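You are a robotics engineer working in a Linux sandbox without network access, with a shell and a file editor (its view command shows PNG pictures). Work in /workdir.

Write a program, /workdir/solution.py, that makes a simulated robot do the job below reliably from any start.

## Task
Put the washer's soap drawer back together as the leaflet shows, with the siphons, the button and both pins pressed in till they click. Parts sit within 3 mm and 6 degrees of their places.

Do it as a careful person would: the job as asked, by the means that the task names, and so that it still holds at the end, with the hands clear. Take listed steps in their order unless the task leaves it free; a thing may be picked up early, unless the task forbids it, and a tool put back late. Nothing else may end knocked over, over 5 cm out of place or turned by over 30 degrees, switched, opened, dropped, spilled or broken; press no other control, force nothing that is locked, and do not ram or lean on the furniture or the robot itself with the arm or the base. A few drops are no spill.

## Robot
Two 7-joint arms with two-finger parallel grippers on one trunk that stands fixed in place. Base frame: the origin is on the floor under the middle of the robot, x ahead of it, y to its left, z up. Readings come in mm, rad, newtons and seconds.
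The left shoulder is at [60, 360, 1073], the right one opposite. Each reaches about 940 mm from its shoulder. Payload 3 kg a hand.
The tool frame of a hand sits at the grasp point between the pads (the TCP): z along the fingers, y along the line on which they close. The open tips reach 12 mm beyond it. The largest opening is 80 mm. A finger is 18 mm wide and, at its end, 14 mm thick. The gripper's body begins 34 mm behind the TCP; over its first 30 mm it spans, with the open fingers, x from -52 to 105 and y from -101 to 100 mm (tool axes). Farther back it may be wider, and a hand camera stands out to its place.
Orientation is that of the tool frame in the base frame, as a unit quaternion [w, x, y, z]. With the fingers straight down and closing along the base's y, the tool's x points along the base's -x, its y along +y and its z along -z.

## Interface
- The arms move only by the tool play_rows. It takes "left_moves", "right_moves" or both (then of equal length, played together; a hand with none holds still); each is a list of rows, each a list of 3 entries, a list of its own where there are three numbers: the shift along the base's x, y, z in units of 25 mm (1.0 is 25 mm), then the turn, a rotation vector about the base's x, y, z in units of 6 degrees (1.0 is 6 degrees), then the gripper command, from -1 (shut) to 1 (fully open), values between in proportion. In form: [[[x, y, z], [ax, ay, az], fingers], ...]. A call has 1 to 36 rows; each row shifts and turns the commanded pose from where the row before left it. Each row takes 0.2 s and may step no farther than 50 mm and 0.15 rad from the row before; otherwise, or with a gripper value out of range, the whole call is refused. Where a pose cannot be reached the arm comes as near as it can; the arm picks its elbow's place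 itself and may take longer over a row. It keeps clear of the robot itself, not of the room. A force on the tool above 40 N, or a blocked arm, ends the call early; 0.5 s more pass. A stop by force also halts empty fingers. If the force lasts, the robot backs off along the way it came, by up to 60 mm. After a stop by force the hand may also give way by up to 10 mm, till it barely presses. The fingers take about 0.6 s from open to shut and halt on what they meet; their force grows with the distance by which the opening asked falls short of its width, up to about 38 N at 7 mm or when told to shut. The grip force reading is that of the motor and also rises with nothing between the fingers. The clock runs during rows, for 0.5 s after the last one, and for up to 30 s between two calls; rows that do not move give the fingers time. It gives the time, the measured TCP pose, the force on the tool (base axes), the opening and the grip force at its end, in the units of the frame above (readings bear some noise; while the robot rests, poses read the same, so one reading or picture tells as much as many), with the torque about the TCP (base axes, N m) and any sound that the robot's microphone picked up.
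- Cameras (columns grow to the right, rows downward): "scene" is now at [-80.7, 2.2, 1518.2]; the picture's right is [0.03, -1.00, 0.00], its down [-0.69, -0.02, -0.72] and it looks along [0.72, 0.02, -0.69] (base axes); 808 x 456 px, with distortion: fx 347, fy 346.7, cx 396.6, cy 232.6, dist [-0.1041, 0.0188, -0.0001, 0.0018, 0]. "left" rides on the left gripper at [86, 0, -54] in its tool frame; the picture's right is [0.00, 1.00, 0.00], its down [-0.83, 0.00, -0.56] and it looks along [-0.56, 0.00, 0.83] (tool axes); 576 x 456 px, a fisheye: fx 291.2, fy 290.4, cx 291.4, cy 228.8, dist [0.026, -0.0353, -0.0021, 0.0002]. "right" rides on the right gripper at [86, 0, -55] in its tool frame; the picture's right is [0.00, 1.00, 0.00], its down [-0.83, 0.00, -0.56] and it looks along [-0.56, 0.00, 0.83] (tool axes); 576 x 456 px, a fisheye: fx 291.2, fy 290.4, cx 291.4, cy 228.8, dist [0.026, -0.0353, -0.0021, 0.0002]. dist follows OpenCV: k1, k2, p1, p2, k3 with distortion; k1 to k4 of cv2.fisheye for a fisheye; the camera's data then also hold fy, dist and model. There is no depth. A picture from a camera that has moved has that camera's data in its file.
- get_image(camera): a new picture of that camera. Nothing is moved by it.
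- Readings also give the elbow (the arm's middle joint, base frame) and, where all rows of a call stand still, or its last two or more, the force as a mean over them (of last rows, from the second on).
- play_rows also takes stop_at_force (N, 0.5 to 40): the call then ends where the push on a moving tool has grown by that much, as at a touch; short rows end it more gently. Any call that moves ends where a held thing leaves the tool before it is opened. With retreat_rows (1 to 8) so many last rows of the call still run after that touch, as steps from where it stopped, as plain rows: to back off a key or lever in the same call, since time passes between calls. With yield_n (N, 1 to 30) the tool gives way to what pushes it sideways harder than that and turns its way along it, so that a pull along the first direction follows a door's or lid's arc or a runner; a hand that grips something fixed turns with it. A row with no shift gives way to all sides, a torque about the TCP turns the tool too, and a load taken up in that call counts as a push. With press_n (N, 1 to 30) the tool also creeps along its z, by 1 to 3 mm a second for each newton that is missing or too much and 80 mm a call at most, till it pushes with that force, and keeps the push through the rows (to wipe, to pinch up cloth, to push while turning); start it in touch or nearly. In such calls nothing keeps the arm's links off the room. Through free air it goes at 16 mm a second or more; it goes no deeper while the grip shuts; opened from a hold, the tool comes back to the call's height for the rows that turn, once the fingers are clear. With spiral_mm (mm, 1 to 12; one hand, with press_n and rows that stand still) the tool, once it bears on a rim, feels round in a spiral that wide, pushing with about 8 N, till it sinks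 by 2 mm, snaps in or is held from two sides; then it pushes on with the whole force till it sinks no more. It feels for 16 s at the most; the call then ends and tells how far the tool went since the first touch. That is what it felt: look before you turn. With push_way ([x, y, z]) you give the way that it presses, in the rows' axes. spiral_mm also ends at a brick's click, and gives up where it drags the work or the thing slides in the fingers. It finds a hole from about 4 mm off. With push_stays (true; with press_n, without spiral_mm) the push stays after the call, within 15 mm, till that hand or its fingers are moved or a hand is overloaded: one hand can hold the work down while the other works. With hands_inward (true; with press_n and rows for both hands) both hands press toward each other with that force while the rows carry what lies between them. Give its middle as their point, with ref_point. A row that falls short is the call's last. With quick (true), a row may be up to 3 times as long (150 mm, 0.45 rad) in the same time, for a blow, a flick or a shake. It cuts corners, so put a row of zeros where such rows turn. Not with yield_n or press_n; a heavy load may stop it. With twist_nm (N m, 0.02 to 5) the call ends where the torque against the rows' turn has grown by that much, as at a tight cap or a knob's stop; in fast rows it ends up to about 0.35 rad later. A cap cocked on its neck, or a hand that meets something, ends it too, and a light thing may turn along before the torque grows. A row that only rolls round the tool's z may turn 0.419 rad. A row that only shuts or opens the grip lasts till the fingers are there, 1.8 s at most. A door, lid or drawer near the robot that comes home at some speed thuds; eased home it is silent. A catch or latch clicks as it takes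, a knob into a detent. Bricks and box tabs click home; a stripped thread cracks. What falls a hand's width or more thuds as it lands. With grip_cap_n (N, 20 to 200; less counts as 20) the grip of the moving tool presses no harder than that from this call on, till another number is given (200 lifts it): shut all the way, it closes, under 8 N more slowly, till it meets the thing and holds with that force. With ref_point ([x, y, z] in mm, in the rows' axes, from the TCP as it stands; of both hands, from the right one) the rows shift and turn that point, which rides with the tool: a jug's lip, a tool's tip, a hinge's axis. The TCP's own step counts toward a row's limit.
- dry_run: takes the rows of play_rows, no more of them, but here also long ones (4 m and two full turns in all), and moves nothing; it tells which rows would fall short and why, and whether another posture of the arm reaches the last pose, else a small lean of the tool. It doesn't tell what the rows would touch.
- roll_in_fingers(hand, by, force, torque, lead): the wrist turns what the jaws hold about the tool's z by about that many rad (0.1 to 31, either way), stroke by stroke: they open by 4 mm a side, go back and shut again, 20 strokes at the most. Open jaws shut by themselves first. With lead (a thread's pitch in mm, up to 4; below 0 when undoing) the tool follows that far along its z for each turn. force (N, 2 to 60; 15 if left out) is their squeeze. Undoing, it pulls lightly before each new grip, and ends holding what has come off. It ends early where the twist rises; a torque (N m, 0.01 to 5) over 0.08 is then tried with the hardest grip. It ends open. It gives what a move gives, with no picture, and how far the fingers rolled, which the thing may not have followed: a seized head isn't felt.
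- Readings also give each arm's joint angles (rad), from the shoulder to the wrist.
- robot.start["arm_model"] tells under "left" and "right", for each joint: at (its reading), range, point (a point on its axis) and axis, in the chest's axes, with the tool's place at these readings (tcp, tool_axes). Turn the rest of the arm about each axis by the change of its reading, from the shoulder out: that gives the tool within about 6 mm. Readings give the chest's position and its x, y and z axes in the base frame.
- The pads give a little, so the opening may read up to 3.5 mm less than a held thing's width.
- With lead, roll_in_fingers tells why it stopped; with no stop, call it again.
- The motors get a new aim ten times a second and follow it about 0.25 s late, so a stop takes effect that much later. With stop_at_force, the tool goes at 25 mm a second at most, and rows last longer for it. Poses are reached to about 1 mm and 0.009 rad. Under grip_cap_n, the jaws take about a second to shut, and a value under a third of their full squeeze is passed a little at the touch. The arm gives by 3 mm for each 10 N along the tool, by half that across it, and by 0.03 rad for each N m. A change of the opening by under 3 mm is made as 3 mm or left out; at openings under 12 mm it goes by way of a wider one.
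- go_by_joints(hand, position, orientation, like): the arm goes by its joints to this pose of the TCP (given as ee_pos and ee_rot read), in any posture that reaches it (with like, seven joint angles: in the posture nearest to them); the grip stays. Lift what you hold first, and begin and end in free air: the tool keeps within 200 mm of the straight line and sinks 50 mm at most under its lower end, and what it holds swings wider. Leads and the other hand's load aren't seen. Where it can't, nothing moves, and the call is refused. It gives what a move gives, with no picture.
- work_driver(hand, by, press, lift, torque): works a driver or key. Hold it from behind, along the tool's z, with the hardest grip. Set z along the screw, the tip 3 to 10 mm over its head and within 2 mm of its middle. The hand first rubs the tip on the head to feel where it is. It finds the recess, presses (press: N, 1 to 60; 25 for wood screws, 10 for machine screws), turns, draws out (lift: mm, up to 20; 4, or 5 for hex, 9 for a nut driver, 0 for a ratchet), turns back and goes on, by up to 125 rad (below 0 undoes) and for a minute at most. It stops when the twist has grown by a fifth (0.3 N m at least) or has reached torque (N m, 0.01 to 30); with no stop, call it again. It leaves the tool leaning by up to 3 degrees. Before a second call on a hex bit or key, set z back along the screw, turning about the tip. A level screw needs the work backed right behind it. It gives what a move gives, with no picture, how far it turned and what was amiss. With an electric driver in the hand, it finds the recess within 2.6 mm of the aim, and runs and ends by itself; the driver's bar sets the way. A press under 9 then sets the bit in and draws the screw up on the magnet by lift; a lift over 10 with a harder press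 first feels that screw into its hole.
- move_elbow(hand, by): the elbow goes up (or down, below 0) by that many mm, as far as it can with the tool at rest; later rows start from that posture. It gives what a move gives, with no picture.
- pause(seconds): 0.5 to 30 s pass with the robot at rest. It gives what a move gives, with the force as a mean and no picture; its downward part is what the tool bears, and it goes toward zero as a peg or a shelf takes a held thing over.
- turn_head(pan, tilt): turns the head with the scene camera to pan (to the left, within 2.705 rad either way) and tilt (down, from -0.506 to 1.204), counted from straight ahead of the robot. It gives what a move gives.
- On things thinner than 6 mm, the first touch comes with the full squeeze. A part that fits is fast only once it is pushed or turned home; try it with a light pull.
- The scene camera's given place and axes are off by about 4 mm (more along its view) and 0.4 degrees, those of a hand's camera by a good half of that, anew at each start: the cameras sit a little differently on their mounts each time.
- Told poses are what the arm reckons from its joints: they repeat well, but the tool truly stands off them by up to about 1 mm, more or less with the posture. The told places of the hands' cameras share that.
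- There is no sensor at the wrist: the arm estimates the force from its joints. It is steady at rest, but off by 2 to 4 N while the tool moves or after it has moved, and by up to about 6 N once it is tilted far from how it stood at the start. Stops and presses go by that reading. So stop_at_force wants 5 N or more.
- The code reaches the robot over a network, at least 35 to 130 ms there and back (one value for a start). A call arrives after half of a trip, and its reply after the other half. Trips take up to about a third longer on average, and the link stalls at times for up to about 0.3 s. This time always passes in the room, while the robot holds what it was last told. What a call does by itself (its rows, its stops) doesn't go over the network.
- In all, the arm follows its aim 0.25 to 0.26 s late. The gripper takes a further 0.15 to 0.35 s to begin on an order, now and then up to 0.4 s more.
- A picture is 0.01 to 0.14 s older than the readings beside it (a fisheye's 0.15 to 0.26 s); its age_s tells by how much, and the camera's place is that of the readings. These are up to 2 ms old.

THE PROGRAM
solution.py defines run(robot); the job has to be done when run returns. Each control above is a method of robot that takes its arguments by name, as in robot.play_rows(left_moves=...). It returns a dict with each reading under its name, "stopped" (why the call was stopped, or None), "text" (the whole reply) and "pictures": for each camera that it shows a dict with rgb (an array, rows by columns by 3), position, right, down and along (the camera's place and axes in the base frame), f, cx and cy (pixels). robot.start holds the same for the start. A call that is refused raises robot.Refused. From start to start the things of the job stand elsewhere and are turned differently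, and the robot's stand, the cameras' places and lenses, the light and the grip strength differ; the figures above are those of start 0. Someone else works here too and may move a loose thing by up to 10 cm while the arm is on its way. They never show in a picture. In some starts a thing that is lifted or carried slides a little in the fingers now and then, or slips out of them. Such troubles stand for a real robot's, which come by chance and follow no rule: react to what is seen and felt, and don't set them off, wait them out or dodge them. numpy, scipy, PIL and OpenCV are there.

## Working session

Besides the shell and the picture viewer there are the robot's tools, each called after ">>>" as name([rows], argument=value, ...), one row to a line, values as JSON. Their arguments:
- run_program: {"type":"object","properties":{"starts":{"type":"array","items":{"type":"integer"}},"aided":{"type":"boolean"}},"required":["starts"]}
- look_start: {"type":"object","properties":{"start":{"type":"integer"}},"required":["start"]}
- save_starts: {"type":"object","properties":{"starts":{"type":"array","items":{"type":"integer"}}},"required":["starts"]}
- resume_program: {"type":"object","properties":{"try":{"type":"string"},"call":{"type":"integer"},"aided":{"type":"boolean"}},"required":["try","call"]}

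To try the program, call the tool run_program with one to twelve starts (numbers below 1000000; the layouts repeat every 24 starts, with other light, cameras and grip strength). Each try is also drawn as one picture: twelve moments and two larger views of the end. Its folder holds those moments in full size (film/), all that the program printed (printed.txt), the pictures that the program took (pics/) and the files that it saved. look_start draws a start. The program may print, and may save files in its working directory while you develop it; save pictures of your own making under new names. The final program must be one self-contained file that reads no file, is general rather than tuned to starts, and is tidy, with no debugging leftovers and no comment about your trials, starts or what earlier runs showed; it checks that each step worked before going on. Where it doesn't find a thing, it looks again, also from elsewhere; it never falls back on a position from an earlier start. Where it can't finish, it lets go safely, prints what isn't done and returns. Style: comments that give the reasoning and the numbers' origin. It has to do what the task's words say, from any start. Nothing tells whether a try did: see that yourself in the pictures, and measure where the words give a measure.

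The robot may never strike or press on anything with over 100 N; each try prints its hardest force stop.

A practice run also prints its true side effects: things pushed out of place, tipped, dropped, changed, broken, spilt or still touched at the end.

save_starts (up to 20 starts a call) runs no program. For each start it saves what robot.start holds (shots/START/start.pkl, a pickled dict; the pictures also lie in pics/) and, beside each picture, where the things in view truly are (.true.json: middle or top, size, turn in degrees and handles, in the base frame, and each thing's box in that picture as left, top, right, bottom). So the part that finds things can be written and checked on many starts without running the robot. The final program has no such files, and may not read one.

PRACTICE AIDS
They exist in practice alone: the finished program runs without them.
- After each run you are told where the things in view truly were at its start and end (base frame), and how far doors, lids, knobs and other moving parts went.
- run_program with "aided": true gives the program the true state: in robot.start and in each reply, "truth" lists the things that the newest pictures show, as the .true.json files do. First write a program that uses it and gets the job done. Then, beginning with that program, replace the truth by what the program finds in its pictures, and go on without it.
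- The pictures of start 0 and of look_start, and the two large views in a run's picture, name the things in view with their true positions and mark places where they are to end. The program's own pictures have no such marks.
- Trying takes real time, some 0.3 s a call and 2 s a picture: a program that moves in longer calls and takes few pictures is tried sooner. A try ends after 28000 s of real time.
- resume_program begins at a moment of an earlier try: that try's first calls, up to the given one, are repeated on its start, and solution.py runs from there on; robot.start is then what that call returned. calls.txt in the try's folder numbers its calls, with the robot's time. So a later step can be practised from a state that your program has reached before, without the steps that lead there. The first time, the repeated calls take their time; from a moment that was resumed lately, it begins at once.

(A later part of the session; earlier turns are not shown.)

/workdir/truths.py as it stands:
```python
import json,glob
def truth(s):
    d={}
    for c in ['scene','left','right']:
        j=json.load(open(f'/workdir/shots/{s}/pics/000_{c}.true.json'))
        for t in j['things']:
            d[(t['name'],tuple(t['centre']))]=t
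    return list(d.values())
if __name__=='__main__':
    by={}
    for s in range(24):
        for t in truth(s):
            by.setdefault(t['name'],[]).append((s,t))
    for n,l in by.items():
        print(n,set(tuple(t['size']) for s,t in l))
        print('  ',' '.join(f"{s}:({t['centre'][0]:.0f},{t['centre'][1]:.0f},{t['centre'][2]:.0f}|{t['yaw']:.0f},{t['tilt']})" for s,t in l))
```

```bash
cd /workdir; cat src/f_plan.py x_common.py x7.py
```

```text
# ------------------------------------------------------------------ planning

# How a part gets to its seat: the arm that picks it up and its grip, then the arm that takes it
# over, or None.
Way = namedtuple('Way', 'arm grip taker')
# How a thing gets to another place on the bench.
Move = namedtuple('Move', 'name arm grip goal')


def can_hold(arm, tools, opening, terrain, spare=0.):
    """True for tool poses that point down, are within reach and leave the hand clear."""
    ok = tools[:, 2, 2] < -.7
    if ok.any():
        ok[ok] = within_reach(arm.side, tools[ok], spare)
        ok[ok] = terrain.gap(tools[ok], hand_skin(round(opening))) > 0
    return ok


def distance_to(box, frames, points):
    """For each level frame the least distance, seen from above, from the points to a box in it."""
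    local = (points[None, :, :2] - frames[:, None, :2, 3]) @ frames[:, :2, :2]
    return np.linalg.norm(local - np.clip(local, box[:2, 0], box[:2, 1]), axis=-1).min(1)


def bounds(points):
    return np.c_[points.min(0), points.max(0)]


class Scene:
    """What is known of the things, and the choice of grips and places."""

    def __init__(self, arms):
        self.arms = arms
        self.at = {}        # poses of the things on the bench
        self.seated = {}    # poses of the fitted parts in the body's frame
        self.area = None    # the bench, as far as things were seen to stand on it

    def pose(self, name):
        return self.at['body'] @ self.seated[name] if name in self.seated else self.at[name]

    def solids(self, *but):
        return [(SHAPES[n].boxes, self.pose(n)) for n in [*self.at, *self.seated] if n not in but]

    def footprint(self, name):
        """Points round the thing's outline as seen from above."""
        hull = cv2.convexHull(apply(self.at[name], SHAPES[name].points)[:, :2].astype(np.float32))[:, 0]
        return along_line(np.c_[np.vstack([hull, hull[:1]]), np.zeros(len(hull) + 1)], 8)[0]

    def spots(self, name, step, twist):
        """Poses all over the bench for a thing lying as it does now, and how far each keeps
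        from the rim of the known area."""
        shape, now = SHAPES[name], self.at[name]
        grid = [np.arange(lo, hi, step) for lo, hi in self.area[:2]]
        turns = [turn(Z, t) @ shift(*-apply(now, shape.middle)[:2]) @ now for t in np.arange(0, 360, twist)]
        poses = (np.array([shift(*p) for p in itertools.product(*grid)])[:, None] @ turns).reshape(-1, 4, 4)
        p = corners(bounds(shape.points)) @ poses[:, :2, :3].transpose(0, 2, 1) + poses[:, None, :2, 3]
        inside = np.minimum(p - self.area[:2, 0], self.area[:2, 1] - p).min((1, 2))
        return poses[inside > 10], inside[inside > 10]

    def seat_choices(self, name, arm, grip, terrain):
        """The poses in the body in which this arm can fit the part with this grip."""
        poses = np.array(SEATS[name].poses)
        goals = self.at['body'] @ poses
        return poses[can_hold(arm, goals @ grip.pose, grip.width + 6, terrain)
                     & (terrain.gap(goals, skin(SHAPES[name].boxes)) > -1)]

    def seat_terrain(self, name, *but):
        return Terrain(self.solids('body', name, *self.seated, *but))

    def ways(self, name, *but):
        """Every way that ends in the seat, wherever the part may lie."""
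        terrain = self.seat_terrain(name, *but)
        direct = [Way(arm, grip, None) for grip in GRIPS[name] if grip.use == 'seat' for arm in self.arms
                  if len(self.seat_choices(name, arm, grip, terrain))]
        return direct + [Way(arm, grip, taker) for grip in GRIPS[name] if grip.use == 'pass'
                         for arm, taker in (self.arms, self.arms[::-1]) if any(w.arm is taker for w in direct)]

    def way(self, name):
        """The plainest way from where the part lies, or None."""
        terrain = Terrain(self.solids(name))
        for way in self.ways(name):
            if can_hold(way.arm, self.at[name][None] @ way.grip.entry, way.grip.opening, terrain)[0]:
                return way

    def lifts(self, name, *but):
        """The arms and grips that can lift the thing where it lies."""
        terrain = Terrain(self.solids(name, *but))
        return [(arm, grip) for grip in GRIPS[name] for arm in self.arms
                if can_hold(arm, self.at[name][None] @ grip.entry, grip.opening, terrain)[0]]

    def carries(self, name, poses, *but):
        """Moves to those of the poses that one grip can both start from and end at, in their order."""
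        terrain = Terrain(self.solids(name, *but))
        lifts = self.lifts(name, *but)[:12]
        for i in range(0, len(poses) if lifts else 0, 40):
            for arm, grip in lifts:
                ok = can_hold(arm, poses[i:i + 40] @ grip.pose, grip.opening, terrain, 10)
                if ok.any():
                    yield Move(name, arm, grip, poses[i + ok.argmax()])

    def move_aside(self, name, keep_clear=None):
        """A move to a roomy place from which the part can go on to its seat, or None. With
        keep_clear, getting off those points is enough."""
        shape, now = SHAPES[name], self.at[name]
        poses, inside = self.spots(name, 25, 30)
        level = shift(*-apply(now, shape.middle)[:2]) @ now
        outline, frames = bounds(apply(level, shape.points)), poses @ inverse(level)
        room = distance_to(outline, frames, np.vstack([self.footprint(n) for n in self.at if n != name]))
        terrain = Terrain(self.solids(name))
        ok = (room > 15) & (terrain.gap(poses, shape.middle[None]) > 0)
        if keep_clear is not None:
            ok &= distance_to(outline, frames, keep_clear) > 25
        cost = (np.linalg.norm(frames[:, :2, 3] - apply(now, shape.middle)[:2], axis=1) / 8
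                - np.minimum(room, 90) - np.minimum(inside, 50))
        poses = poses[ok][np.argsort(cost[ok])]
        onward = np.zeros(len(poses), bool)
        for way in self.ways(name):
            if np.allclose(way.grip.entry, way.grip.pose) and not way.grip.lean:
                onward[~onward] = can_hold(way.arm, poses[~onward] @ way.grip.pose, way.grip.opening + 10, terrain, 30)
        move = next(self.carries(name, poses[onward]), None)
        return move if move or keep_clear is None else next(self.carries(name, poses), None)

    def body_costs(self, poses, spare):
        """For each pose of the body, about how many extra moves the parts' reach would call for."""
        cost = np.zeros(len(poses))
        for name in SEATS.keys() & self.at.keys():
            kind, place = SHAPES[name].kind, self.at[name][:2, 3]
            fits = {arm: np.any([within_reach(arm.side, poses @ pose @ grip.pose, spare) for pose in SEATS[name].poses
                                 for grip in GRIPS[name][:2 // len(SEATS[name].poses)]], 0) for arm in self.arms}
            lifters = {a for a in self.arms if a.side * place[1] >= 0 or np.hypot(*place - (60, 360 * a.side)) < 770}
            setters = [a for a in self.arms if (lifters - {a} if kind == 'peg' else a in lifters)]
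            cost += np.where(np.any([fits[a] for a in setters], 0), 0,
                             np.where(np.any(list(fits.values()), 0) & (kind != 'plate'), 1.5, 100))
        return cost

    def body_moves(self, stay=True):
        """The moves that bring the body to a place where the hands can fit all that is left; none
        if it stands well. A move counts 1, and a thing that stands close part of one."""
        now = self.at['body']
        poses = self.spots('body', 20, 15)[0]
        poses = np.vstack([now[None], poses[(np.abs(poses[:, 1, 3]) < 260) & (poses[:, 0, 3] < 780)]])
        shifts = np.linalg.norm((poses - now)[:, :3, 3], axis=1)
        cost = self.body_costs(poses, 25) + 1 + shifts / 500 + 100 * (shifts < 30) * (not stay)
        cost[0] = self.body_costs(now[None], 5)[0] if stay else 100
        least, blocks = np.r_[4, np.full(len(poses) - 1, 15)], {}
        for name in self.at.keys() - {'body'}:
            kind = SHAPES[name].kind
            length = 147 if kind == 'stand' or 'pin' in name else 122   # these are still there when the front is on
            gap = distance_to(np.array([(-115, length), (-70, 70)]), poses, self.footprint(name))
            blocks[name] = gap < least
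            cost += np.where(blocks[name], 100 if kind in ('stand', 'plate') else 1.5,
                             .6 * ramp(gap, 100 if kind == 'peg' else 45, 15))
        for i in np.argsort(cost)[:150]:
            if cost[i] > 99:
                break
            if i == 0:
                return []
            blockers = [n for n in sorted(blocks) if blocks[n][i]]
            last = next(self.carries('body', poses[i:i + 1], *blockers), None)
            if last:
                trial, moves = copy.copy(self), []
                for name in blockers:
                    moves.append(trial.move_aside(name, apply(poses[i], skin([[(-125, 150), (-80, 80), (0, 1)]], 15))))
                    trial.at = {**trial.at, name: moves[-1].goal} if moves[-1] else trial.at
                if all(moves):
                    return moves + [last]
        raise Trouble('no place was found for the body that both hands can work at')

    def freeing_moves(self, name):
        """Moves that should open a way for a part that has none: its own, a neighbour's or the body's."""
        move = self.ways(name) and self.move_aside(name)
        if move:
            return [move]
        places = [apply(T, SHAPES[name].middle) for T in (self.at[name], self.at['body'] @ SEATS[name].poses[0])]
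        around = np.vstack([p + circle(0, 0, 0, r) for p in places for r in (1, 50, 100)])
        movable = [n for n in self.at if n in GRIPS and n != name and SHAPES[n].kind != 'plate'
                   and distance_to(np.zeros((2, 2)), np.array([shift(*p) for p in places]), self.footprint(n)).min() < 200]
        movable.sort(key=lambda n: n == 'body')
        for group in [*itertools.combinations(movable, 1), *itertools.combinations(movable, 2)]:
            if self.ways(name, *group) and self.lifts(name, *group):
                for other in group:
                    move = other != 'body' and self.move_aside(other, around)
                    if move:
                        return [move]
        return self.body_moves(stay=False)



import os, pickle, traceback
np.set_printoptions(precision=1,suppress=True,linewidth=200)
LOG=open('log.txt','w'); COUNT=[0,0]
def log(*a): print(f'[{COUNT[0]}]',*a,file=LOG,flush=True)
def extra(r): return ' | '.join(l for l in r['text'].replace('the force on the tool changed by as much as was asked; the commanded pose now lies on the row\'s line, as far along as the tool got','felt').split('\n') if not l.startswith(('stops so far','t:','left_','right_','chest','head','left joints','right joints')))[:330]
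TRUE={}; HELD=[None]; RID=set()
TN={'body':'soap drawer body','front':'drawer front','cover':'cup cover','divider':'prewash divider','gate':'gel gate','button':'release button','first pin':'locking pin','second pin':'locking pin'}
class Counting:
    def __init__(s,robot): s.robot=robot; s.start=robot.start
    def __getattr__(s,what):
        def f(**a):
            COUNT[0]+=1; r=getattr(s.robot,what)(**a); e=extra(r)
            if what!="get_image" and (r['stopped'] or e.strip()): log('   >>',e)
            for t in r.get('truth') or []:
                k=t['name']; c=np.array(t['centre']); old=TRUE.setdefault(k,[]); d=[np.linalg.norm(o-c) for o in old]
                if d and min(d)>4 and not(k=='locking pin' and len(old)<2) and k!=HELD[0]: k not in RID and log('   TRUTH moved',k,old[int(np.argmin(d))],'->',c,t['yaw'],t['tilt'])
                if k=='locking pin' and len(old)<2 and not(d and min(d)<4) or not d: old.append(c)
                else: old[int(np.argmin(d))]=c
            return r
        return f
def keep(tag,view,items,others=()):
    COUNT[1]+=1; n=f'v{COUNT[1]:03d}_{tag.replace(" ","")}'; p=dict(view.picture)
    p['rgb']=cv2.imencode('.png',np.ascontiguousarray(p['rgb']))[1]
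    pickle.dump((p,view.tool,inverse(view.tool)@view.pose,view.opening,view.white,items,others),open(n+'.pkl','wb')); return n[:4]
def note(what,*a):
    if what=='grasp': HELD[0]=TN.get(a[0],a[0])
    if what=='travel':
        if a[3]>2 or a[4]>.8 or abs(a[5].reading('joint angles')[2])>.7: log(what,a[0],a[1],f'{a[3]:.1f} {a[4]:.1f}',np.array(a[5].reading('joint angles')))
    elif what=='found': log(what,a[0],f'{a[1]:.2f}',None if a[2] is None else a[2][:3,3]) if a[1]<.5 else None
    elif what=='locate': log(what,a[0],keep(a[0],a[1],[(a[0],a[2].pose,a[3])],a[4]),f'{a[2].share:.2f}/{a[2].count}',offset(inverse(a[3])@a[2].pose))
    elif what=='load': log(what,a[0],keep('load'+a[0],a[1],[(a[0],a[2].pose,a[3])]),f'{a[2].share:.2f}/{a[2].count}',offset(inverse(a[4])@a[2].pose@inverse(a[3])@a[4]),a[1].opening)
    elif what in('down','press'): log(what,offset(inverse(a[1])@a[0].pose)*[1,1,-1,1,1,1],'F',np.array(a[0].reading('wrist_force')),a[0].reading('opening'))
    elif what=='seated':
        n,arm,job=a; RID.add(TN.get(n,n)) if 'pin' not in n else 0; v=arm.look(); T=job.pose(n); f=fit([v],SHAPES[n],T,job.solids(n,'body')+[(BODY_WALLS+[1.2,-1.2],job.at['body'])],(2,2,3,2,2,2),T,reach=3,plain=True)
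        log('SEATED',n,keep('seated'+n,v,[(n,f.pose,T)]),f'{f.share:.2f}/{f.count}',offset(inverse(T)@f.pose),'true',[apply(inverse(job.at['body']),c) for c in TRUE.get(TN.get(n,n),[])])
    elif what=='miss': log(what,a[0]) if 2<np.abs(a[0]).max()<8 else None
    elif what=='touch': log(what,offset(inverse(a[2])@a[1]))
    else: log(what,*a)
BODY_WALLS=np.array([(-115,115,-68,-65,0,55),(-115,115,10,13,0,55),(-115,115,65,68,0,55),(95,115,-68,68,0,55),(68,95,10,68,0,55),(-115,-64,10,68,0,55),(0,4,10,68,0,55)],float).reshape(-1,3,2)
def checkpoint(job,tag):
    pickle.dump((COUNT[0],job.at,job.seated,job.area,[(a.mount,a.white,a.asked,a.aim) for a in job.arms]),open(f'cp_{tag.replace(" ","")}.pkl','wb')); log('== checkpoint',tag)
def dump(job):
    for a in job.arms: a.load=None; a.asked=80.
    HELD[0]=None
    for a in job.arms: a.sync(); a.move(up(a.aim,max(0,1000-a.aim[2,3])))
    for v in job.survey(): keep('survey',v,[])
    checkpoint(job,'dump')
def run(robot):
    job=Job(Counting(robot))
    try:
        job.find_all(); checkpoint(job,'body')
        for k in range(3):
            try:
                for m in job.body_moves(): job.carry(m)
                break
            except Lost: raise
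            except Trouble as e: log('TROUBLE',e)
        for n in SEATS:
            checkpoint(job,n); job.install(n)
        for a in job.arms: job.park(a)
        print('DONE')
    except Exception as e:
        log(traceback.format_exc()[-300:]); print('FAILED',e)
        if isinstance(e,Lost): dump(job)
```

```bash
cd /workdir; cat src/g_job.py; cat sv.py dev.py
```

```text
# ------------------------------------------------------------------- the job

def up(T, mm):
    return shift(z=mm) @ T


def twisted(A, B):
    return np.linalg.norm(offset(inverse(A) @ B)[3:])


# What a hand holds: the part, the grip and the part's pose in the tool frame.
Load = namedtuple('Load', 'name grip pose')


class Job(Scene):
    def __init__(self, robot):
        readings = dict(robot.start)
        super().__init__([Arm(robot, readings, name) for name in ('left', 'right')])
        for arm in self.arms:
            arm.calibrate(robot.start['pictures'][arm.name])

    # -- moving through free air

    def travel(self, arm, goal, rest=1):
        """Up, across and down, as low as is safe for the hand and its load."""
        if abs(arm.reading('joint angles')[2]) > 1.7:
            arm.move(up(arm.aim, max(0, 1000 - arm.aim[2, 3])))
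            note('unwind', arm.name, np.array(arm.reading('joint angles')))
            arm.unwind()
            note('unwound', arm.name, np.array(arm.reading('joint angles')))
        terrain, start = Terrain(self.solids(), 10), arm.aim
        points = hand_skin(round(max(arm.asked, arm.reading('opening'))))
        if arm.load:
            load = arm.load
            points = np.vstack([points, apply(load.pose, skin(SHAPES[load.name].boxes))])
        for level in np.arange(min(start[2, 3], goal[2, 3]), 1100, 10):
            A, B = (up(T, max(0, level - T[2, 3])) for T in (start, goal))
            if terrain.gap(arm.way(A, B, step=15, twist=5), points).min() > 12:
                break
        reply = arm.move(A, B, goal, rest=rest, step=35)
        note('travel', arm.name, round(level), reply, apart(arm.pose, goal), twisted(arm.pose, goal), arm)
        if reply['stopped'] or apart(arm.pose, goal) > 5 or twisted(arm.pose, goal) > 3:
            raise Trouble(f'the {arm.name} hand did not get to its place ({reply["stopped"]})')
        arm.sync()

    def park(self, arm):
        place = facing(400, 520 * arm.side, 1060, 0)
        if apart(arm.pose, place) > 10:
            self.travel(arm, place, 0)

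    def take_turn(self, arm):
        self.park(self.arms[self.arms[0] is arm])

    # -- looking

    def survey(self):
        """Eight pictures from 320 mm over the bench, half of them looking back at the robot."""
        views = []
        for arm in self.arms:
            self.park(arm)
        for arm in self.arms:
            arm.asked, own = 80., []
            for x, y, way in ((590, 420, 0), (590, 130, 0), (720, 130, 180), (720, 400, 180)):
                arm.move(facing(x, y * arm.side, 1060, way, 20), rest=1)
                own.append(arm.look())
            arm.balance(own)
            views += own
            self.park(arm)
        return views

    def find_all(self):
        views = self.survey()
        for name, shape in SHAPES.items():
            score, pose = (self.search_block(views, name) if shape.kind == 'plate' else
                           search(views, shape, self.solids(), (750, 40), 640))
            note('found', name, score, pose)
            if score < (.1 if shape.kind == 'plate' else .3):
                raise Trouble(f'the {name} was not found')
            self.put(name, pose)
        self.area = bounds(np.vstack([self.footprint(n) for n in self.at]))

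    def search_block(self, views, name):
        """A plate stands in one of the block's three slots, 50 mm apart and 16 mm deep."""
        shape, found = SHAPES[name], []
        for x in (-50, 0, 50):
            T = self.at['draining block'] @ shift(x, 0, 6)
            if any(apart(T, other) < 15 and SHAPES[n].kind == 'plate' for n, other in self.at.items()):
                continue
            best = best_views(views, apply(T, shape.middle), [])
            result = fit(best, shape, T, self.solids(), (1.5, 5, .7, .3, 1, .5), T, reach=4)
            found.append((np.sqrt(result.share * max(0, contrast(best, shape, result.pose, self.solids())[0])), result.pose))
        return max(found, key=lambda f: f[0])

    def put(self, name, pose):
        """Note a thing's place, without the height error of the arm that saw it."""
        self.at[name] = SHAPES[name].grounded(pose, BENCH + 6 * (SHAPES[name].kind == 'plate'))

    def hiders(self, arm, *but):
        load = arm.load
        return self.solids(*but) + ([(SHAPES[load.name].boxes, arm.pose @ load.pose)] if load else [])

    def riders(self, name):
        return [(SHAPES[n], pose) for n, pose in self.seated.items() if name == 'body']

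    def locate(self, arm, view, name):
        """The thing's pose as this arm sees it from close by. Only the body is wide enough to
        show its distance; the others are taken to stand on the bench."""
        shape, T, riders = SHAPES[name], self.at[name], self.riders(name)
        others = self.hiders(arm, name, *(self.seated if riders else ()))
        if shape.kind == 'plate':
            result = fit([view], shape, T, others, (3, 5, .7, .5, 1.5, 2), T, reach=5)
        else:
            result = fit([view], shape, T, others, (30, 30, .1, 0, 0, 30), reach=6, riders=riders)
        if name == 'body':
            result = fit([view], shape, result.pose, others, (30, 30, 1, 0, 0, 30), reach=1.5, riders=riders)
        note('locate', name, view, result, T, others)
        if result.share > .55:
            self.put(name, result.pose)
            return result.pose
        self.find_again(arm, name)
        raise Trouble(f'the {name} was not where it had been')

    def find_again(self, arm, name):
        """A thing may have been moved by 10 cm: look round its old place from higher up."""
        near, views = apply(self.at[name], SHAPES[name].middle), []
        for height in (960, 1040):
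            self.travel(arm, up(arm.aim, height - arm.aim[2, 3]))
            views.append(arm.look())
        score, pose = search(views, SHAPES[name], self.hiders(arm, name, *self.seated), near, 130, self.riders(name))
        note('again', name, score, pose)
        if score > .3:
            self.put(name, pose)

    def check_load(self, arm, view):
        """The part's pose in the tool frame. The pads fix it along the line they close on, and
        their grooves centre what is round or thin, unless it has slid."""
        load = arm.load
        shape, T = SHAPES[load.name], arm.pose @ load.pose
        free = {'peg': (0, 0, 3, 0, 0, 0), 'cup': (.1, 0, 3, .1, .1, 5),
                'plate': (.5, 0, 3, .3, 2, .3)}.get(shape.kind, (3, .1, 3, .2, 3, .2))
        if load.grip.use != 'seat':
            free = 4, .2, 2, .5, 4, 1
        best = fit([view], shape, T, free=free, frame=arm.pose, reach=4, plain=True)
        note('load', load.name, view, best, T, arm.pose)
        if best.share < .7:
            rigid = shape.kind == 'peg' and load.grip.use == 'seat'
            slid = max((fit([view], shape, up(arm.pose @ turn(Y, pitch) @ load.pose, -sag), reach=5, frame=arm.pose,
                            free=free if rigid else np.maximum(free, (3, 0, 5, 0, 6, 0)), plain=True)
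                        for sag in (-3, 3, 8) for pitch in ((0,) if rigid else (0, -9, 9))), key=lambda f: f.share)
            if slid.share > best.share + .15 and slid.count > 30:
                best = slid
                note('load', load.name, view, best, T, arm.pose)
                arm.load = load._replace(pose=inverse(arm.pose) @ best.pose)
        return inverse(arm.pose) @ best.pose if best.share > .4 and best.count > 30 else load.pose

    # -- handling

    def grasp(self, arm, name, grip):
        opening = arm.fingers(0, 5)
        note('grasp', name, opening, grip.width)
        if not max(1.5, grip.width - 4) < opening < grip.width + 2:
            arm.fingers(grip.opening, 4)
            raise Trouble(f'the fingers closed to {opening:.1f} mm on the {name}, not {grip.width:.0f}')
        arm.load = Load(name, grip, inverse(grip.pose))

    def let_go(self, arm, room=3.5):
        """Open just enough, for there is little room beside a fitted part."""
        width, arm.load = arm.load.grip.width, None
        arm.fingers(width + 2 * room, 4)

    def pick(self, arm, name, grip):
        self.take_turn(arm)
        arm.asked = 80.
        self.travel(arm, up(self.at[name] @ grip.entry, 50))
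        tool = self.locate(arm, arm.look(), name) @ grip.entry
        arm.asked = grip.opening
        arm.move(up(tool, 35), step=8, rest=3)
        arm.sync()
        if not (arm.feel(up(tool, 4), 4) and arm.feel(tool, 1.5)) and apart(arm.pose, tool) > 2.5:
            note('touch', arm.readings, arm.pose, tool)
            arm.move(up(arm.aim, 40))
            raise Trouble(f'the fingers met something on the way down to the {name}')
        self.grasp(arm, name, grip)
        del self.at[name]
        arm.move(up(arm.aim, 20), step=7)

    def carry(self, move):
        name, arm, grip, goal = move
        self.pick(arm, name, grip)
        tool = goal @ grip.pose
        self.travel(arm, up(tool, 15))
        self.check_load(arm, arm.look())
        arm.feel(up(tool, -.5))
        self.put(name, goal)
        self.let_go(arm, (grip.opening - grip.width) / 2)
        arm.move(up(arm.aim, 50), step=15, rest=1)
        self.locate(arm, arm.look(), name)

    def hand_over(self, giver, taker):
        """The hands meet at a right angle over a free part of the bench."""
        name = giver.load.name
        grip = GRIPS[name][0]
        roll = max((turn(Z, 90), turn(Z, -90)), key=lambda R: (giver.load.pose @ R @ grip.pose)[1, 0] * -giver.side)
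        meeting = self.meeting(giver, taker, giver.load.pose @ roll @ grip.pose)
        self.travel(giver, meeting)
        tool = giver.pose @ self.check_load(giver, giver.look()) @ roll @ grip.pose
        taker.asked = grip.opening
        self.travel(taker, tool @ shift(z=-50))
        if not taker.feel(tool, 4):
            raise Trouble(f'the fingers met something on the way to the {name}')
        note('meet', offset(inverse(tool) @ taker.pose))
        self.grasp(taker, name, grip)
        note('forces', np.array(giver.reading('wrist_force')), np.array(taker.reading('wrist_force')))
        self.let_go(giver, 10)
        giver.move(giver.aim @ shift(z=-60), step=20)
        self.park(giver)

    def meeting(self, giver, taker, taker_in_giver):
        terrain = Terrain(self.solids(), 15)
        places = np.array([shift(*p) for p in itertools.product(range(420, 681, 20), range(-160, 161, 20), range(820, 921, 25))])
        tools = places @ facing(0, 0, 0, -90 * giver.side, -45)
        ok = within_reach(giver.side, tools, 20) & within_reach(taker.side, tools @ taker_in_giver, 20)
        tools, places = tools[ok], places[ok]
        below = BENCH - terrain.gap(places, circle(0, 0, 0, 40, 12)) + places[:, 2, 3] - BENCH
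        cost = places[:, 2, 3] + 3 * below + np.abs(places[:, 1, 3]) / 8 + 3 * np.maximum(0, self.area[0, 0] + 70 - places[:, 0, 3])
        for tool in tools[np.argsort(cost)]:
            if terrain.gap([tool, tool @ taker_in_giver], hand_skin(30)).min() > 15:
                return tool
        raise Trouble('there is no room to pass a part from hand to hand')

    def line_up(self, arm, place, height):
        """Hover with the part this high over its place. Returns the tool's pose with the part seated."""
        for _ in range(4):
            view = arm.look()
            goal = self.locate(arm, view, 'body') @ place @ inverse(self.check_load(arm, view))
            miss = offset(inverse(arm.pose) @ up(goal, height))
            note('miss', miss)
            if np.abs(miss).max() < 2:
                break
            if not arm.feel(up(goal, height), 4, 8):
                raise Trouble(f'the {arm.load.name} met something above its place')
            arm.sync(.5)
        return goal

    def lower(self, arm, goal, entry, wiggle):
        """Feel down toward the seat; returns the mm that are left. Through its first 5 mm it may circle
        with this radius, sinking 2 mm a turn, so that an edge caught on a rim comes free."""
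        arm.feel(up(goal, entry + 6), 3, 8)
        arm.sync(.5)
        arm.feel(up(goal, entry + 3), 3, 8)
        note('down', arm, goal)
        heights = np.arange(entry + 3, entry - 5.1, -.25 if wiggle else -1.3)
        path = [shift(*wiggle * np.array([np.cos(h * np.pi), np.sin(h * np.pi)]), h) @ goal for h in heights]
        if not arm.play(path, stop_at_force=12 if wiggle else 7)['stopped'] and arm.feel(up(goal, 4), 4, 10):
            arm.feel(up(goal, -2), 1.2, 8)
        note('down', arm, goal)
        return arm.pose[2, 3] - goal[2, 3]

    def press(self, arm, goal):
        """Push harder by about 4 N a call till the catch snaps, then ease off."""
        while not arm.snapped and arm.aim[2, 3] > goal[2, 3] - 25:
            stopped = arm.move(up(arm.aim, -2), step=1, rest=1)['stopped']
            note('press', arm, goal)
            if stopped:
                break
        arm.move(up(arm.aim, max(0, arm.pose[2, 3] - arm.aim[2, 3] - 1)), step=4)

    def seat(self, arm):
        name, grip, _ = arm.load
        seat = SEATS[name]
        choices = self.seat_choices(name, arm, grip, self.seat_terrain(name))
        if not len(choices):
            raise Trouble(f'the place of the {name} is out of reach')
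        place = min(choices, key=lambda p: abs(posture(arm.side, self.at['body'] @ p @ grip.pose)[3][0] + .8))
        low = max(seat.entry, RIM - place[2, 3]) + 10
        self.travel(arm, up(self.at['body'] @ place, max(low + 12, 82 - place[2, 3])) @ inverse(arm.load.pose))
        arm.snapped = False
        for wiggle in (0, 1.2, 2, 1.2):
            goal = self.line_up(arm, place, low)
            if self.lower(arm, goal, seat.entry, wiggle) < (.6 * seat.entry if seat.clicks else min(5, seat.entry / 2)):
                break
            arm.move(up(arm.aim, goal[2, 3] + low - arm.aim[2, 3]), step=6, rest=1)
            arm.sync()
        else:
            raise Trouble(f'the {name} does not go into its place')
        if seat.clicks:   # once in, the part grips and would lift the body if it were drawn back
            self.press(arm, goal)
            note('snapped', arm.snapped)
        self.let_go(arm)
        self.seated[name] = place
        arm.move(up(arm.aim, 50), step=15, rest=1)
        note('seated', name, arm, self)

    def step(self, name):
        """One step toward fitting the part, from whatever state the hands are in."""
        holder = next((arm for arm in self.arms if arm.load), None)
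        if holder and holder.load.grip.use == 'pass':
            self.hand_over(holder, self.arms[self.arms[0] is holder])
        elif holder:
            self.seat(holder)
        elif way := self.way(name):
            self.pick(way.arm, name, way.grip)
        else:
            for move in self.freeing_moves(name):
                self.carry(move)

    def install(self, name):
        troubles = 0
        while name not in self.seated:
            try:
                self.step(name)
            except Lost:
                raise
            except Trouble as trouble:
                note('TROUBLE', trouble)
                troubles += 1
                if troubles > 2:
                    raise
from dev import *
# sv.py run scale cols n1 n2 ... : draw kept views
def kept(run,n):
    f=glob.glob(f'/workdir/runs/{run}*/v{int(n):03d}_*.pkl')[0]; p,tool,mount,op,white,items,others=pickle.load(open(f,'rb')); p['rgb']=cv2.imdecode(p['rgb'],1)
    v=View(p,tool,mount,op,white); v.label=os.path.basename(f)[:-4]; return v,items,others
if __name__=='__main__':
    ims=[]
    for n in sys.argv[4:]:
        run,n=n.split(':') if ':' in n else (sys.argv[1],n)
        v,items,others=kept(run,n.rstrip('rc')); ims.append(draw(v,[] if n[-1]=='r' else [(SHAPES[a],b) for a,b,c in items],float(sys.argv[2]),others,label=v.label,crop=n[-1]=='c'))
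    tile(ims,int(sys.argv[3]),'tmp/a.png')
import pickle,glob,json,os,sys,time
for f in sorted(glob.glob('/workdir/src/*.py')): exec(compile(open(f).read(),f,'exec'))
np.set_printoptions(precision=2,suppress=True,linewidth=170)
def qpose(p,q):
    T=shift(*p); T[:3,:3]=Rotation.from_quat([*q[1:],q[0]]).as_matrix(); return T
class FakeRobot: pass
def arms_of(s):
    st=pickle.load(open(f'/workdir/shots/{s%24}/start.pkl','rb')); r=FakeRobot(); r.start=st; A={}
    for h in ('left','right'):
        A[h]=Arm(r,dict(st),h); A[h].share=A[h].calibrate(st['pictures'][h])
        A[h].survey=[ldview(f'/workdir/sv/{s%24}/{h}{i}.pkl',A[h]) for i in range(4)]; A[h].balance(A[h].survey)
    return A
def ldview(f,arm):
    p,r=pickle.load(open(f,'rb')); arm.readings.update(r); v=arm.view(p); v.r=r; return v
def draw(view,items,sc=3,others=(),pad=25,label='',crop=True,mount=None):
    im=cv2.resize(np.ascontiguousarray(view.picture['rgb'][:,:,::-1]),None,fx=sc,fy=sc,interpolation=cv2.INTER_CUBIC); allp=[]
    for shape,T in items:
        pts,px,n,s=visible_edges(view,shape,T,others)
        if len(px)<1: continue
        m,c=find_edges(view,shape.colour,px,n,2.); allp.append(px)
        for u,mm,cc in zip(px,m,c):
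            cv2.circle(im,tuple(np.round((u+.5)*sc-.5).astype(int)),1,(0,255,0) if cc>.2 and abs(mm)<1.2 else (0,0,255),-1)
    if allp and crop:
        a=np.vstack(allp); lo=np.maximum((a.min(0)-pad)*sc,0).astype(int); hi=((a.max(0)+pad)*sc).astype(int); im=im[lo[1]:hi[1],lo[0]:hi[0]]
    im=im[::-1,::-1].copy(); cv2.putText(im,label,(4,14),0,.5,(0,255,255),1); return im
def tile(ims,cols,out,maxw=1900):
    H=max(i.shape[0] for i in ims); W=max(i.shape[1] for i in ims)
    ims=[cv2.copyMakeBorder(i,0,H-i.shape[0],0,W-i.shape[1],0) for i in ims]
    while len(ims)%cols: ims.append(ims[0]*0)
    o=np.vstack([np.hstack(ims[i:i+cols]) for i in range(0,len(ims),cols)])
    if o.shape[1]>maxw: o=cv2.resize(o,None,fx=maxw/o.shape[1],fy=maxw/o.shape[1],interpolation=cv2.INTER_AREA)
    cv2.imwrite(out,o)
def at(x,y,yaw,z=740): return shift(x,y,z)@turn(Z,yaw)
def pfit(views,make,p0,T,others=(),free=ON_BENCH,reach=3,frame=None):
    """fit shape parameters by coordinate search on the robust edge miss"""
    p=np.array(p0,float)
    def cost(p,T):
        sh=make(*p); c=0;n=0
        for v in views:
            pts,px,nm,s=visible_edges(v,sh,T,others)
            if len(px)<3: continue
            m,cl=find_edges(v,sh.colour,px,nm,2.5); m=m-.15
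            c+=np.sum(np.where(cl>.1,np.log1p((m/.4)**2),3.)); n+=len(m)
        return c/max(n,1)
    for step in (1.,.5,.5,.25,.25,.1):
        T=fit(views,make(*p),T,others,free=free,reach=reach,frame=frame).pose; reach=1.5
        best=cost(p,T)
        for k in range(len(p)):
            for sg in (1,-1):
                while True:
                    q=p.copy(); q[k]+=sg*step; c=cost(q,T)
                    if c<best-1e-3: best,p=c,q
                    else: break
    f=fit(views,make(*p),T,others,free=free,reach=1.5,frame=frame)
    return p,f,best
def rect(view,T,ur,vr,sc=8,grid=5,gain=1,label=''):
    """ortho view of the plane z=0 of T"""
    u=np.arange(ur[0]*sc,ur[1]*sc)/sc; v=np.arange(vr[1]*sc,vr[0]*sc,-1)/sc
    P=np.zeros((len(v),len(u),3)); P[...,0]=u[None]; P[...,1]=v[:,None]
    m=view.project(apply(T,P)).astype(np.float32)
    im=cv2.remap(view.picture['rgb'][:,:,::-1].copy(),m[...,0],m[...,1],cv2.INTER_CUBIC)
    if gain=='auto': lo,hi=np.percentile(im,[.5,99.5]); im=(im-lo)*255./(hi-lo); gain=1
    im=np.clip(im*float(gain),0,255).astype(np.uint8); ov=im.copy()
    if grid:
        for a in range(int(np.ceil(ur[0]/grid))*grid,int(ur[1]),grid):
            x=int(round((a-ur[0])*sc)); cv2.line(ov,(x,0),(x,len(v)),(0,200,255) if a%10 else (0,0,255),1)
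            if a%10==0:
                for o in (im,ov): cv2.putText(o,str(a),(x+1,10),0,.4,(255,80,0),1)
        for a in range(int(np.ceil(vr[0]/grid))*grid,int(vr[1]),grid):
            y=int(round((vr[1]-a)*sc)); cv2.line(ov,(0,y),(len(u),y),(0,200,255) if a%10 else (0,0,255),1)
            if a%10==0:
                for o in (im,ov): cv2.putText(o,str(a),(1,y-1),0,.4,(255,80,0),1)
    im=cv2.addWeighted(im,.75,ov,.25,0); cv2.putText(im,label,(30,30),0,.6,(0,200,0),2)
    return im
from truths import truth as truth0
NAMES={'soap drawer body':'body','drawer front':'front','cup cover':'cover','prewash divider':'divider','gel gate':'gate','release button':'button','locking pin':'pin 1'}
def true_things(s):
    L=list(truth0(s))
    for f in sorted(glob.glob(f'/workdir/sv/{s}/*.pkl')): L+=pickle.load(open(f,'rb'))[1]['truth'] or []
    T={}
    for t in L:
        n=NAMES.get(t['name'],t['name'])
        if n=='pin 1' and n in T and np.linalg.norm(np.subtract(T[n]['centre'],t['centre']))>3: n='pin 2'
        T.setdefault(n,t)
    return T
COL={'white':(230,230,230),'wood':(80,150,200),'yellow':(0,220,230),'pink':(200,150,250),'teal':(180,180,0),'red':(0,0,255),'black':(40,40,40),'green':(0,170,0),'blue':(255,80,0),'grey':(150,150,150)}
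def plot(K,label='',sc=.5,tools=(),ghost=()):
    im=np.full((int(800*sc),int(1300*sc),3),(70,85,105),np.uint8); P=lambda p: np.round(np.c_[(650-p[:,1])*sc,(1150-p[:,0])*sc]).astype(np.int32)
    for sd in (1,-1): cv2.circle(im,tuple(int(v) for v in P(np.array([[60,360.*sd]]))[0]),int(795*sc),(110,125,145),1)
    for n,(b,T) in K.items():
        for box in b: cv2.fillConvexPoly(im,cv2.convexHull(P(apply(T,corners(box)))),COL[SHAPES[n].colour])
        if n=='body': cv2.polylines(im,[P(apply(T,window(-64,68,13,65,0)))],1,(0,0,0))
    for b,T in ghost:
        for box in b: cv2.polylines(im,[cv2.convexHull(P(apply(T,corners(box))))],1,(0,255,0))
    for T in tools:
        for box in hand_boxes(30)[6:10]: cv2.polylines(im,[cv2.convexHull(P(apply(T,corners(box))))],1,(255,255,0))
    cv2.putText(im,label,(4,16),0,.6,(0,255,255),2); return im
```

```bash
cd /workdir; cp -r src tmp/src_021; grep -l "slipped\|left the tool" runs/*/log.txt; for f in runs/021_start33 runs/019_start11 runs/020_start11 runs/020_start35 runs/019_start35; do [ -f $f/log.txt ] && { echo == $f; grep -B7 -A2 "left the tool" $f/log.txt | cut -c1-260; }; done; cat all13.sh all17.sh t13.py t17.py
```

```text
runs/012_start11/log.txt
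runs/013_start35/log.txt
runs/019_start11/log.txt
runs/021_start33/log.txt
== runs/021_start33
[87] down [-0.8  0.3 54.  -0.1 -0.2 -0. ] F [-0.9  0.2  1.9] 24.6
[90] down [ 0.1  0.3 -0.6  0.1 -0.1 -0. ] F [-0.1 -0.5  3. ] 24.6
[93] SEATED strainer v022 0.86/149 [-3.8  0.4  7.2  1.1 -2.2  0.6] true [array([-92. , -27.6,  36. ])]
[93] == checkpoint bleach cup
[94] travel left 828 0.9 0.2 [-1.3  0.7  1.2  2.4 -1.1  0.8 -2.4]
[95] locate bleach cup v023 0.90/270 [ 0.8 -0.2 -0.1  0.   0.  -0.1]
[99] grasp bleach cup 8.7 10
[101]    >> stopped in row 8 (left hand): the held thing left the tool; the commanded pose is now the measured one
[101] .py", line 666, in move
    return self.play(poses + [here] * rest, **options)
== runs/019_start11
[232] down [-0.6  0.2 11.4  0.  -0.   0.2] F [-0.2 -0.3 -1. ] 11.1
[235]    >> stopped in row 5 (left hand): felt
[235] down [-0.6 -0.   0.9 -0.1 -0.   0.2] F [ 0.1 -0.4  0.2] 11.1
[238] SEATED cover v064 0.91/365 [-0.4  0.6  0.9 -0.  -0.3 -0.2] true [array([ 2.7, 38.1, 64. ])]
[238] == checkpoint button
[241] locate button v065 0.94/64 [ 0.  -0.8 -0.2  0.4 -0.   0. ]
[245] grasp button 6.5 8.0
[247]    >> stopped in row 5 (right hand): the held thing left the tool; the commanded pose is now the measured one
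[247] tion.py", line 656, in move
    return self.play(poses + [here] * rest, **options)
export OMP_NUM_THREADS=1 OPENBLAS_NUM_THREADS=1; (python t13.py 0 1 2 3 4 5 6 7 8 9 10 11 > tmp/o1 2>&1 & python t13.py 12 13 14 15 16 17 18 19 20 21 22 23 > tmp/o2 2>&1; wait); cat tmp/o1 tmp/o2
export OMP_NUM_THREADS=1 OPENBLAS_NUM_THREADS=1; (python t17.py tmp/a.png 0 1 2 3 4 5 6 7 8 9 10 11 > tmp/o1 2>&1 & python t17.py tmp/b.png 12 13 14 15 16 17 18 19 20 21 22 23 > tmp/o2 2>&1; wait); cat tmp/o1 tmp/o2 | cut -c1-220
from dev import *
for s in map(int,sys.argv[1:]):
    t0=time.time(); A=arms_of(s); V=A['left'].survey+A['right'].survey; TT=true_things(s); known={}; out=[]
    for n,sh in SHAPES.items():
        if sh.kind=='plate': continue
        t=time.time(); sc,T=search(V,sh,list(known.values()),(750,40),640)
        if T is None: out.append(f'{n} NONE'); continue
        known[n]=(sh.boxes,T); m=apply(T,sh.middle if n!='leaflet' else (85,0,43))
        c=[TT[k]['centre'] for k in (('pin 1','pin 2') if 'pin' in n and n!='pin holder' else (n,)) if k in TT]
        e=min([np.linalg.norm((m-k)[:2]) for k in c]) if c else -1
        dy=((heading(T[:3,0])-TT[n]['yaw']-90*(n=='leaflet'))+sh.repeat/2)%sh.repeat-sh.repeat/2 if n in TT and sh.kind!='peg' else 0
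        out.append(f"{n[:3]}{n[-3:] if ' ' in n else ''}{sc*100:.0f}"+(f" E{e:.0f}/{dy:.0f}" if e>(15 if n=="leaflet" else 4.5) or e<0 or abs(dy)>3 else ''))
    print(s,f"{time.time()-t0:.0f}s"," ".join(o for o in out if " " in o or int(o[-2:])<55 and o[-3:]!="100"),flush=True); pickle.dump(known,open(f'tmp/known{s}.pkl','wb'))
from dev import *
class FA:
    def __init__(s,n): s.name=n; s.side=1 if n=='left' else -1
def sim(s,K,verbose=True):
    S=Scene([FA('left'),FA('right')]); S.at={k:SHAPES[k].grounded(v[1],746 if SHAPES[k].kind=='plate' else 740) for k,v in K.items()}; S.area=bounds(np.vstack([S.footprint(n) for n in S.at])); log=[]; t0=time.time(); ghost=[]
    ab=lambda n: n[:3]+(n[-3:] if ' ' in n else '')
    lean=lambda n,g: (lambda a: f"/{a:.0f}" if a>1 else '')(angle((S.at[n]@g.entry)[:3,2],-Z))+('' if np.allclose(g.entry,g.pose) else 's')
    def do(m): log.append(f"[{ab(m.name)} {m.arm.name[0]}w{m.grip.width:.0f}{lean(m.name,m.grip)}"+(f" {m.goal[0,3]:.0f},{m.goal[1,3]:.0f},{heading(m.goal[:3,0]):.0f}]" if m.name=='body' else ']')); S.at[m.name]=m.goal; ghost.append((SHAPES[m.name].boxes,m.goal))
    try:
        for m in S.body_moves(): do(m)
        for n in SEATS:
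            for _ in range(6):
                w=S.way(n)
                if w: break
                for m in S.freeing_moves(n): do(m)
            else: raise Trouble('loop '+n)
            l=lean(n,w.grip)
            if l: log.append(ab(n)+l)
            S.seated[n]=SEATS[n].poses[0]; del S.at[n]
    except Trouble as e: log.append('FAIL '+str(e))
    if verbose or 'FAIL' in log[-1:] : print(s,f'{time.time()-t0:.0f}s',' '.join(log),flush=True)
    im=plot(K,str(s),.36,ghost=ghost); return im,log
if __name__=='__main__':
    ims=[sim(s,pickle.load(open(f'tmp/known{s}.pkl','rb')))[0] for s in map(int,sys.argv[2:])]
    tile(ims,4,sys.argv[1])
```

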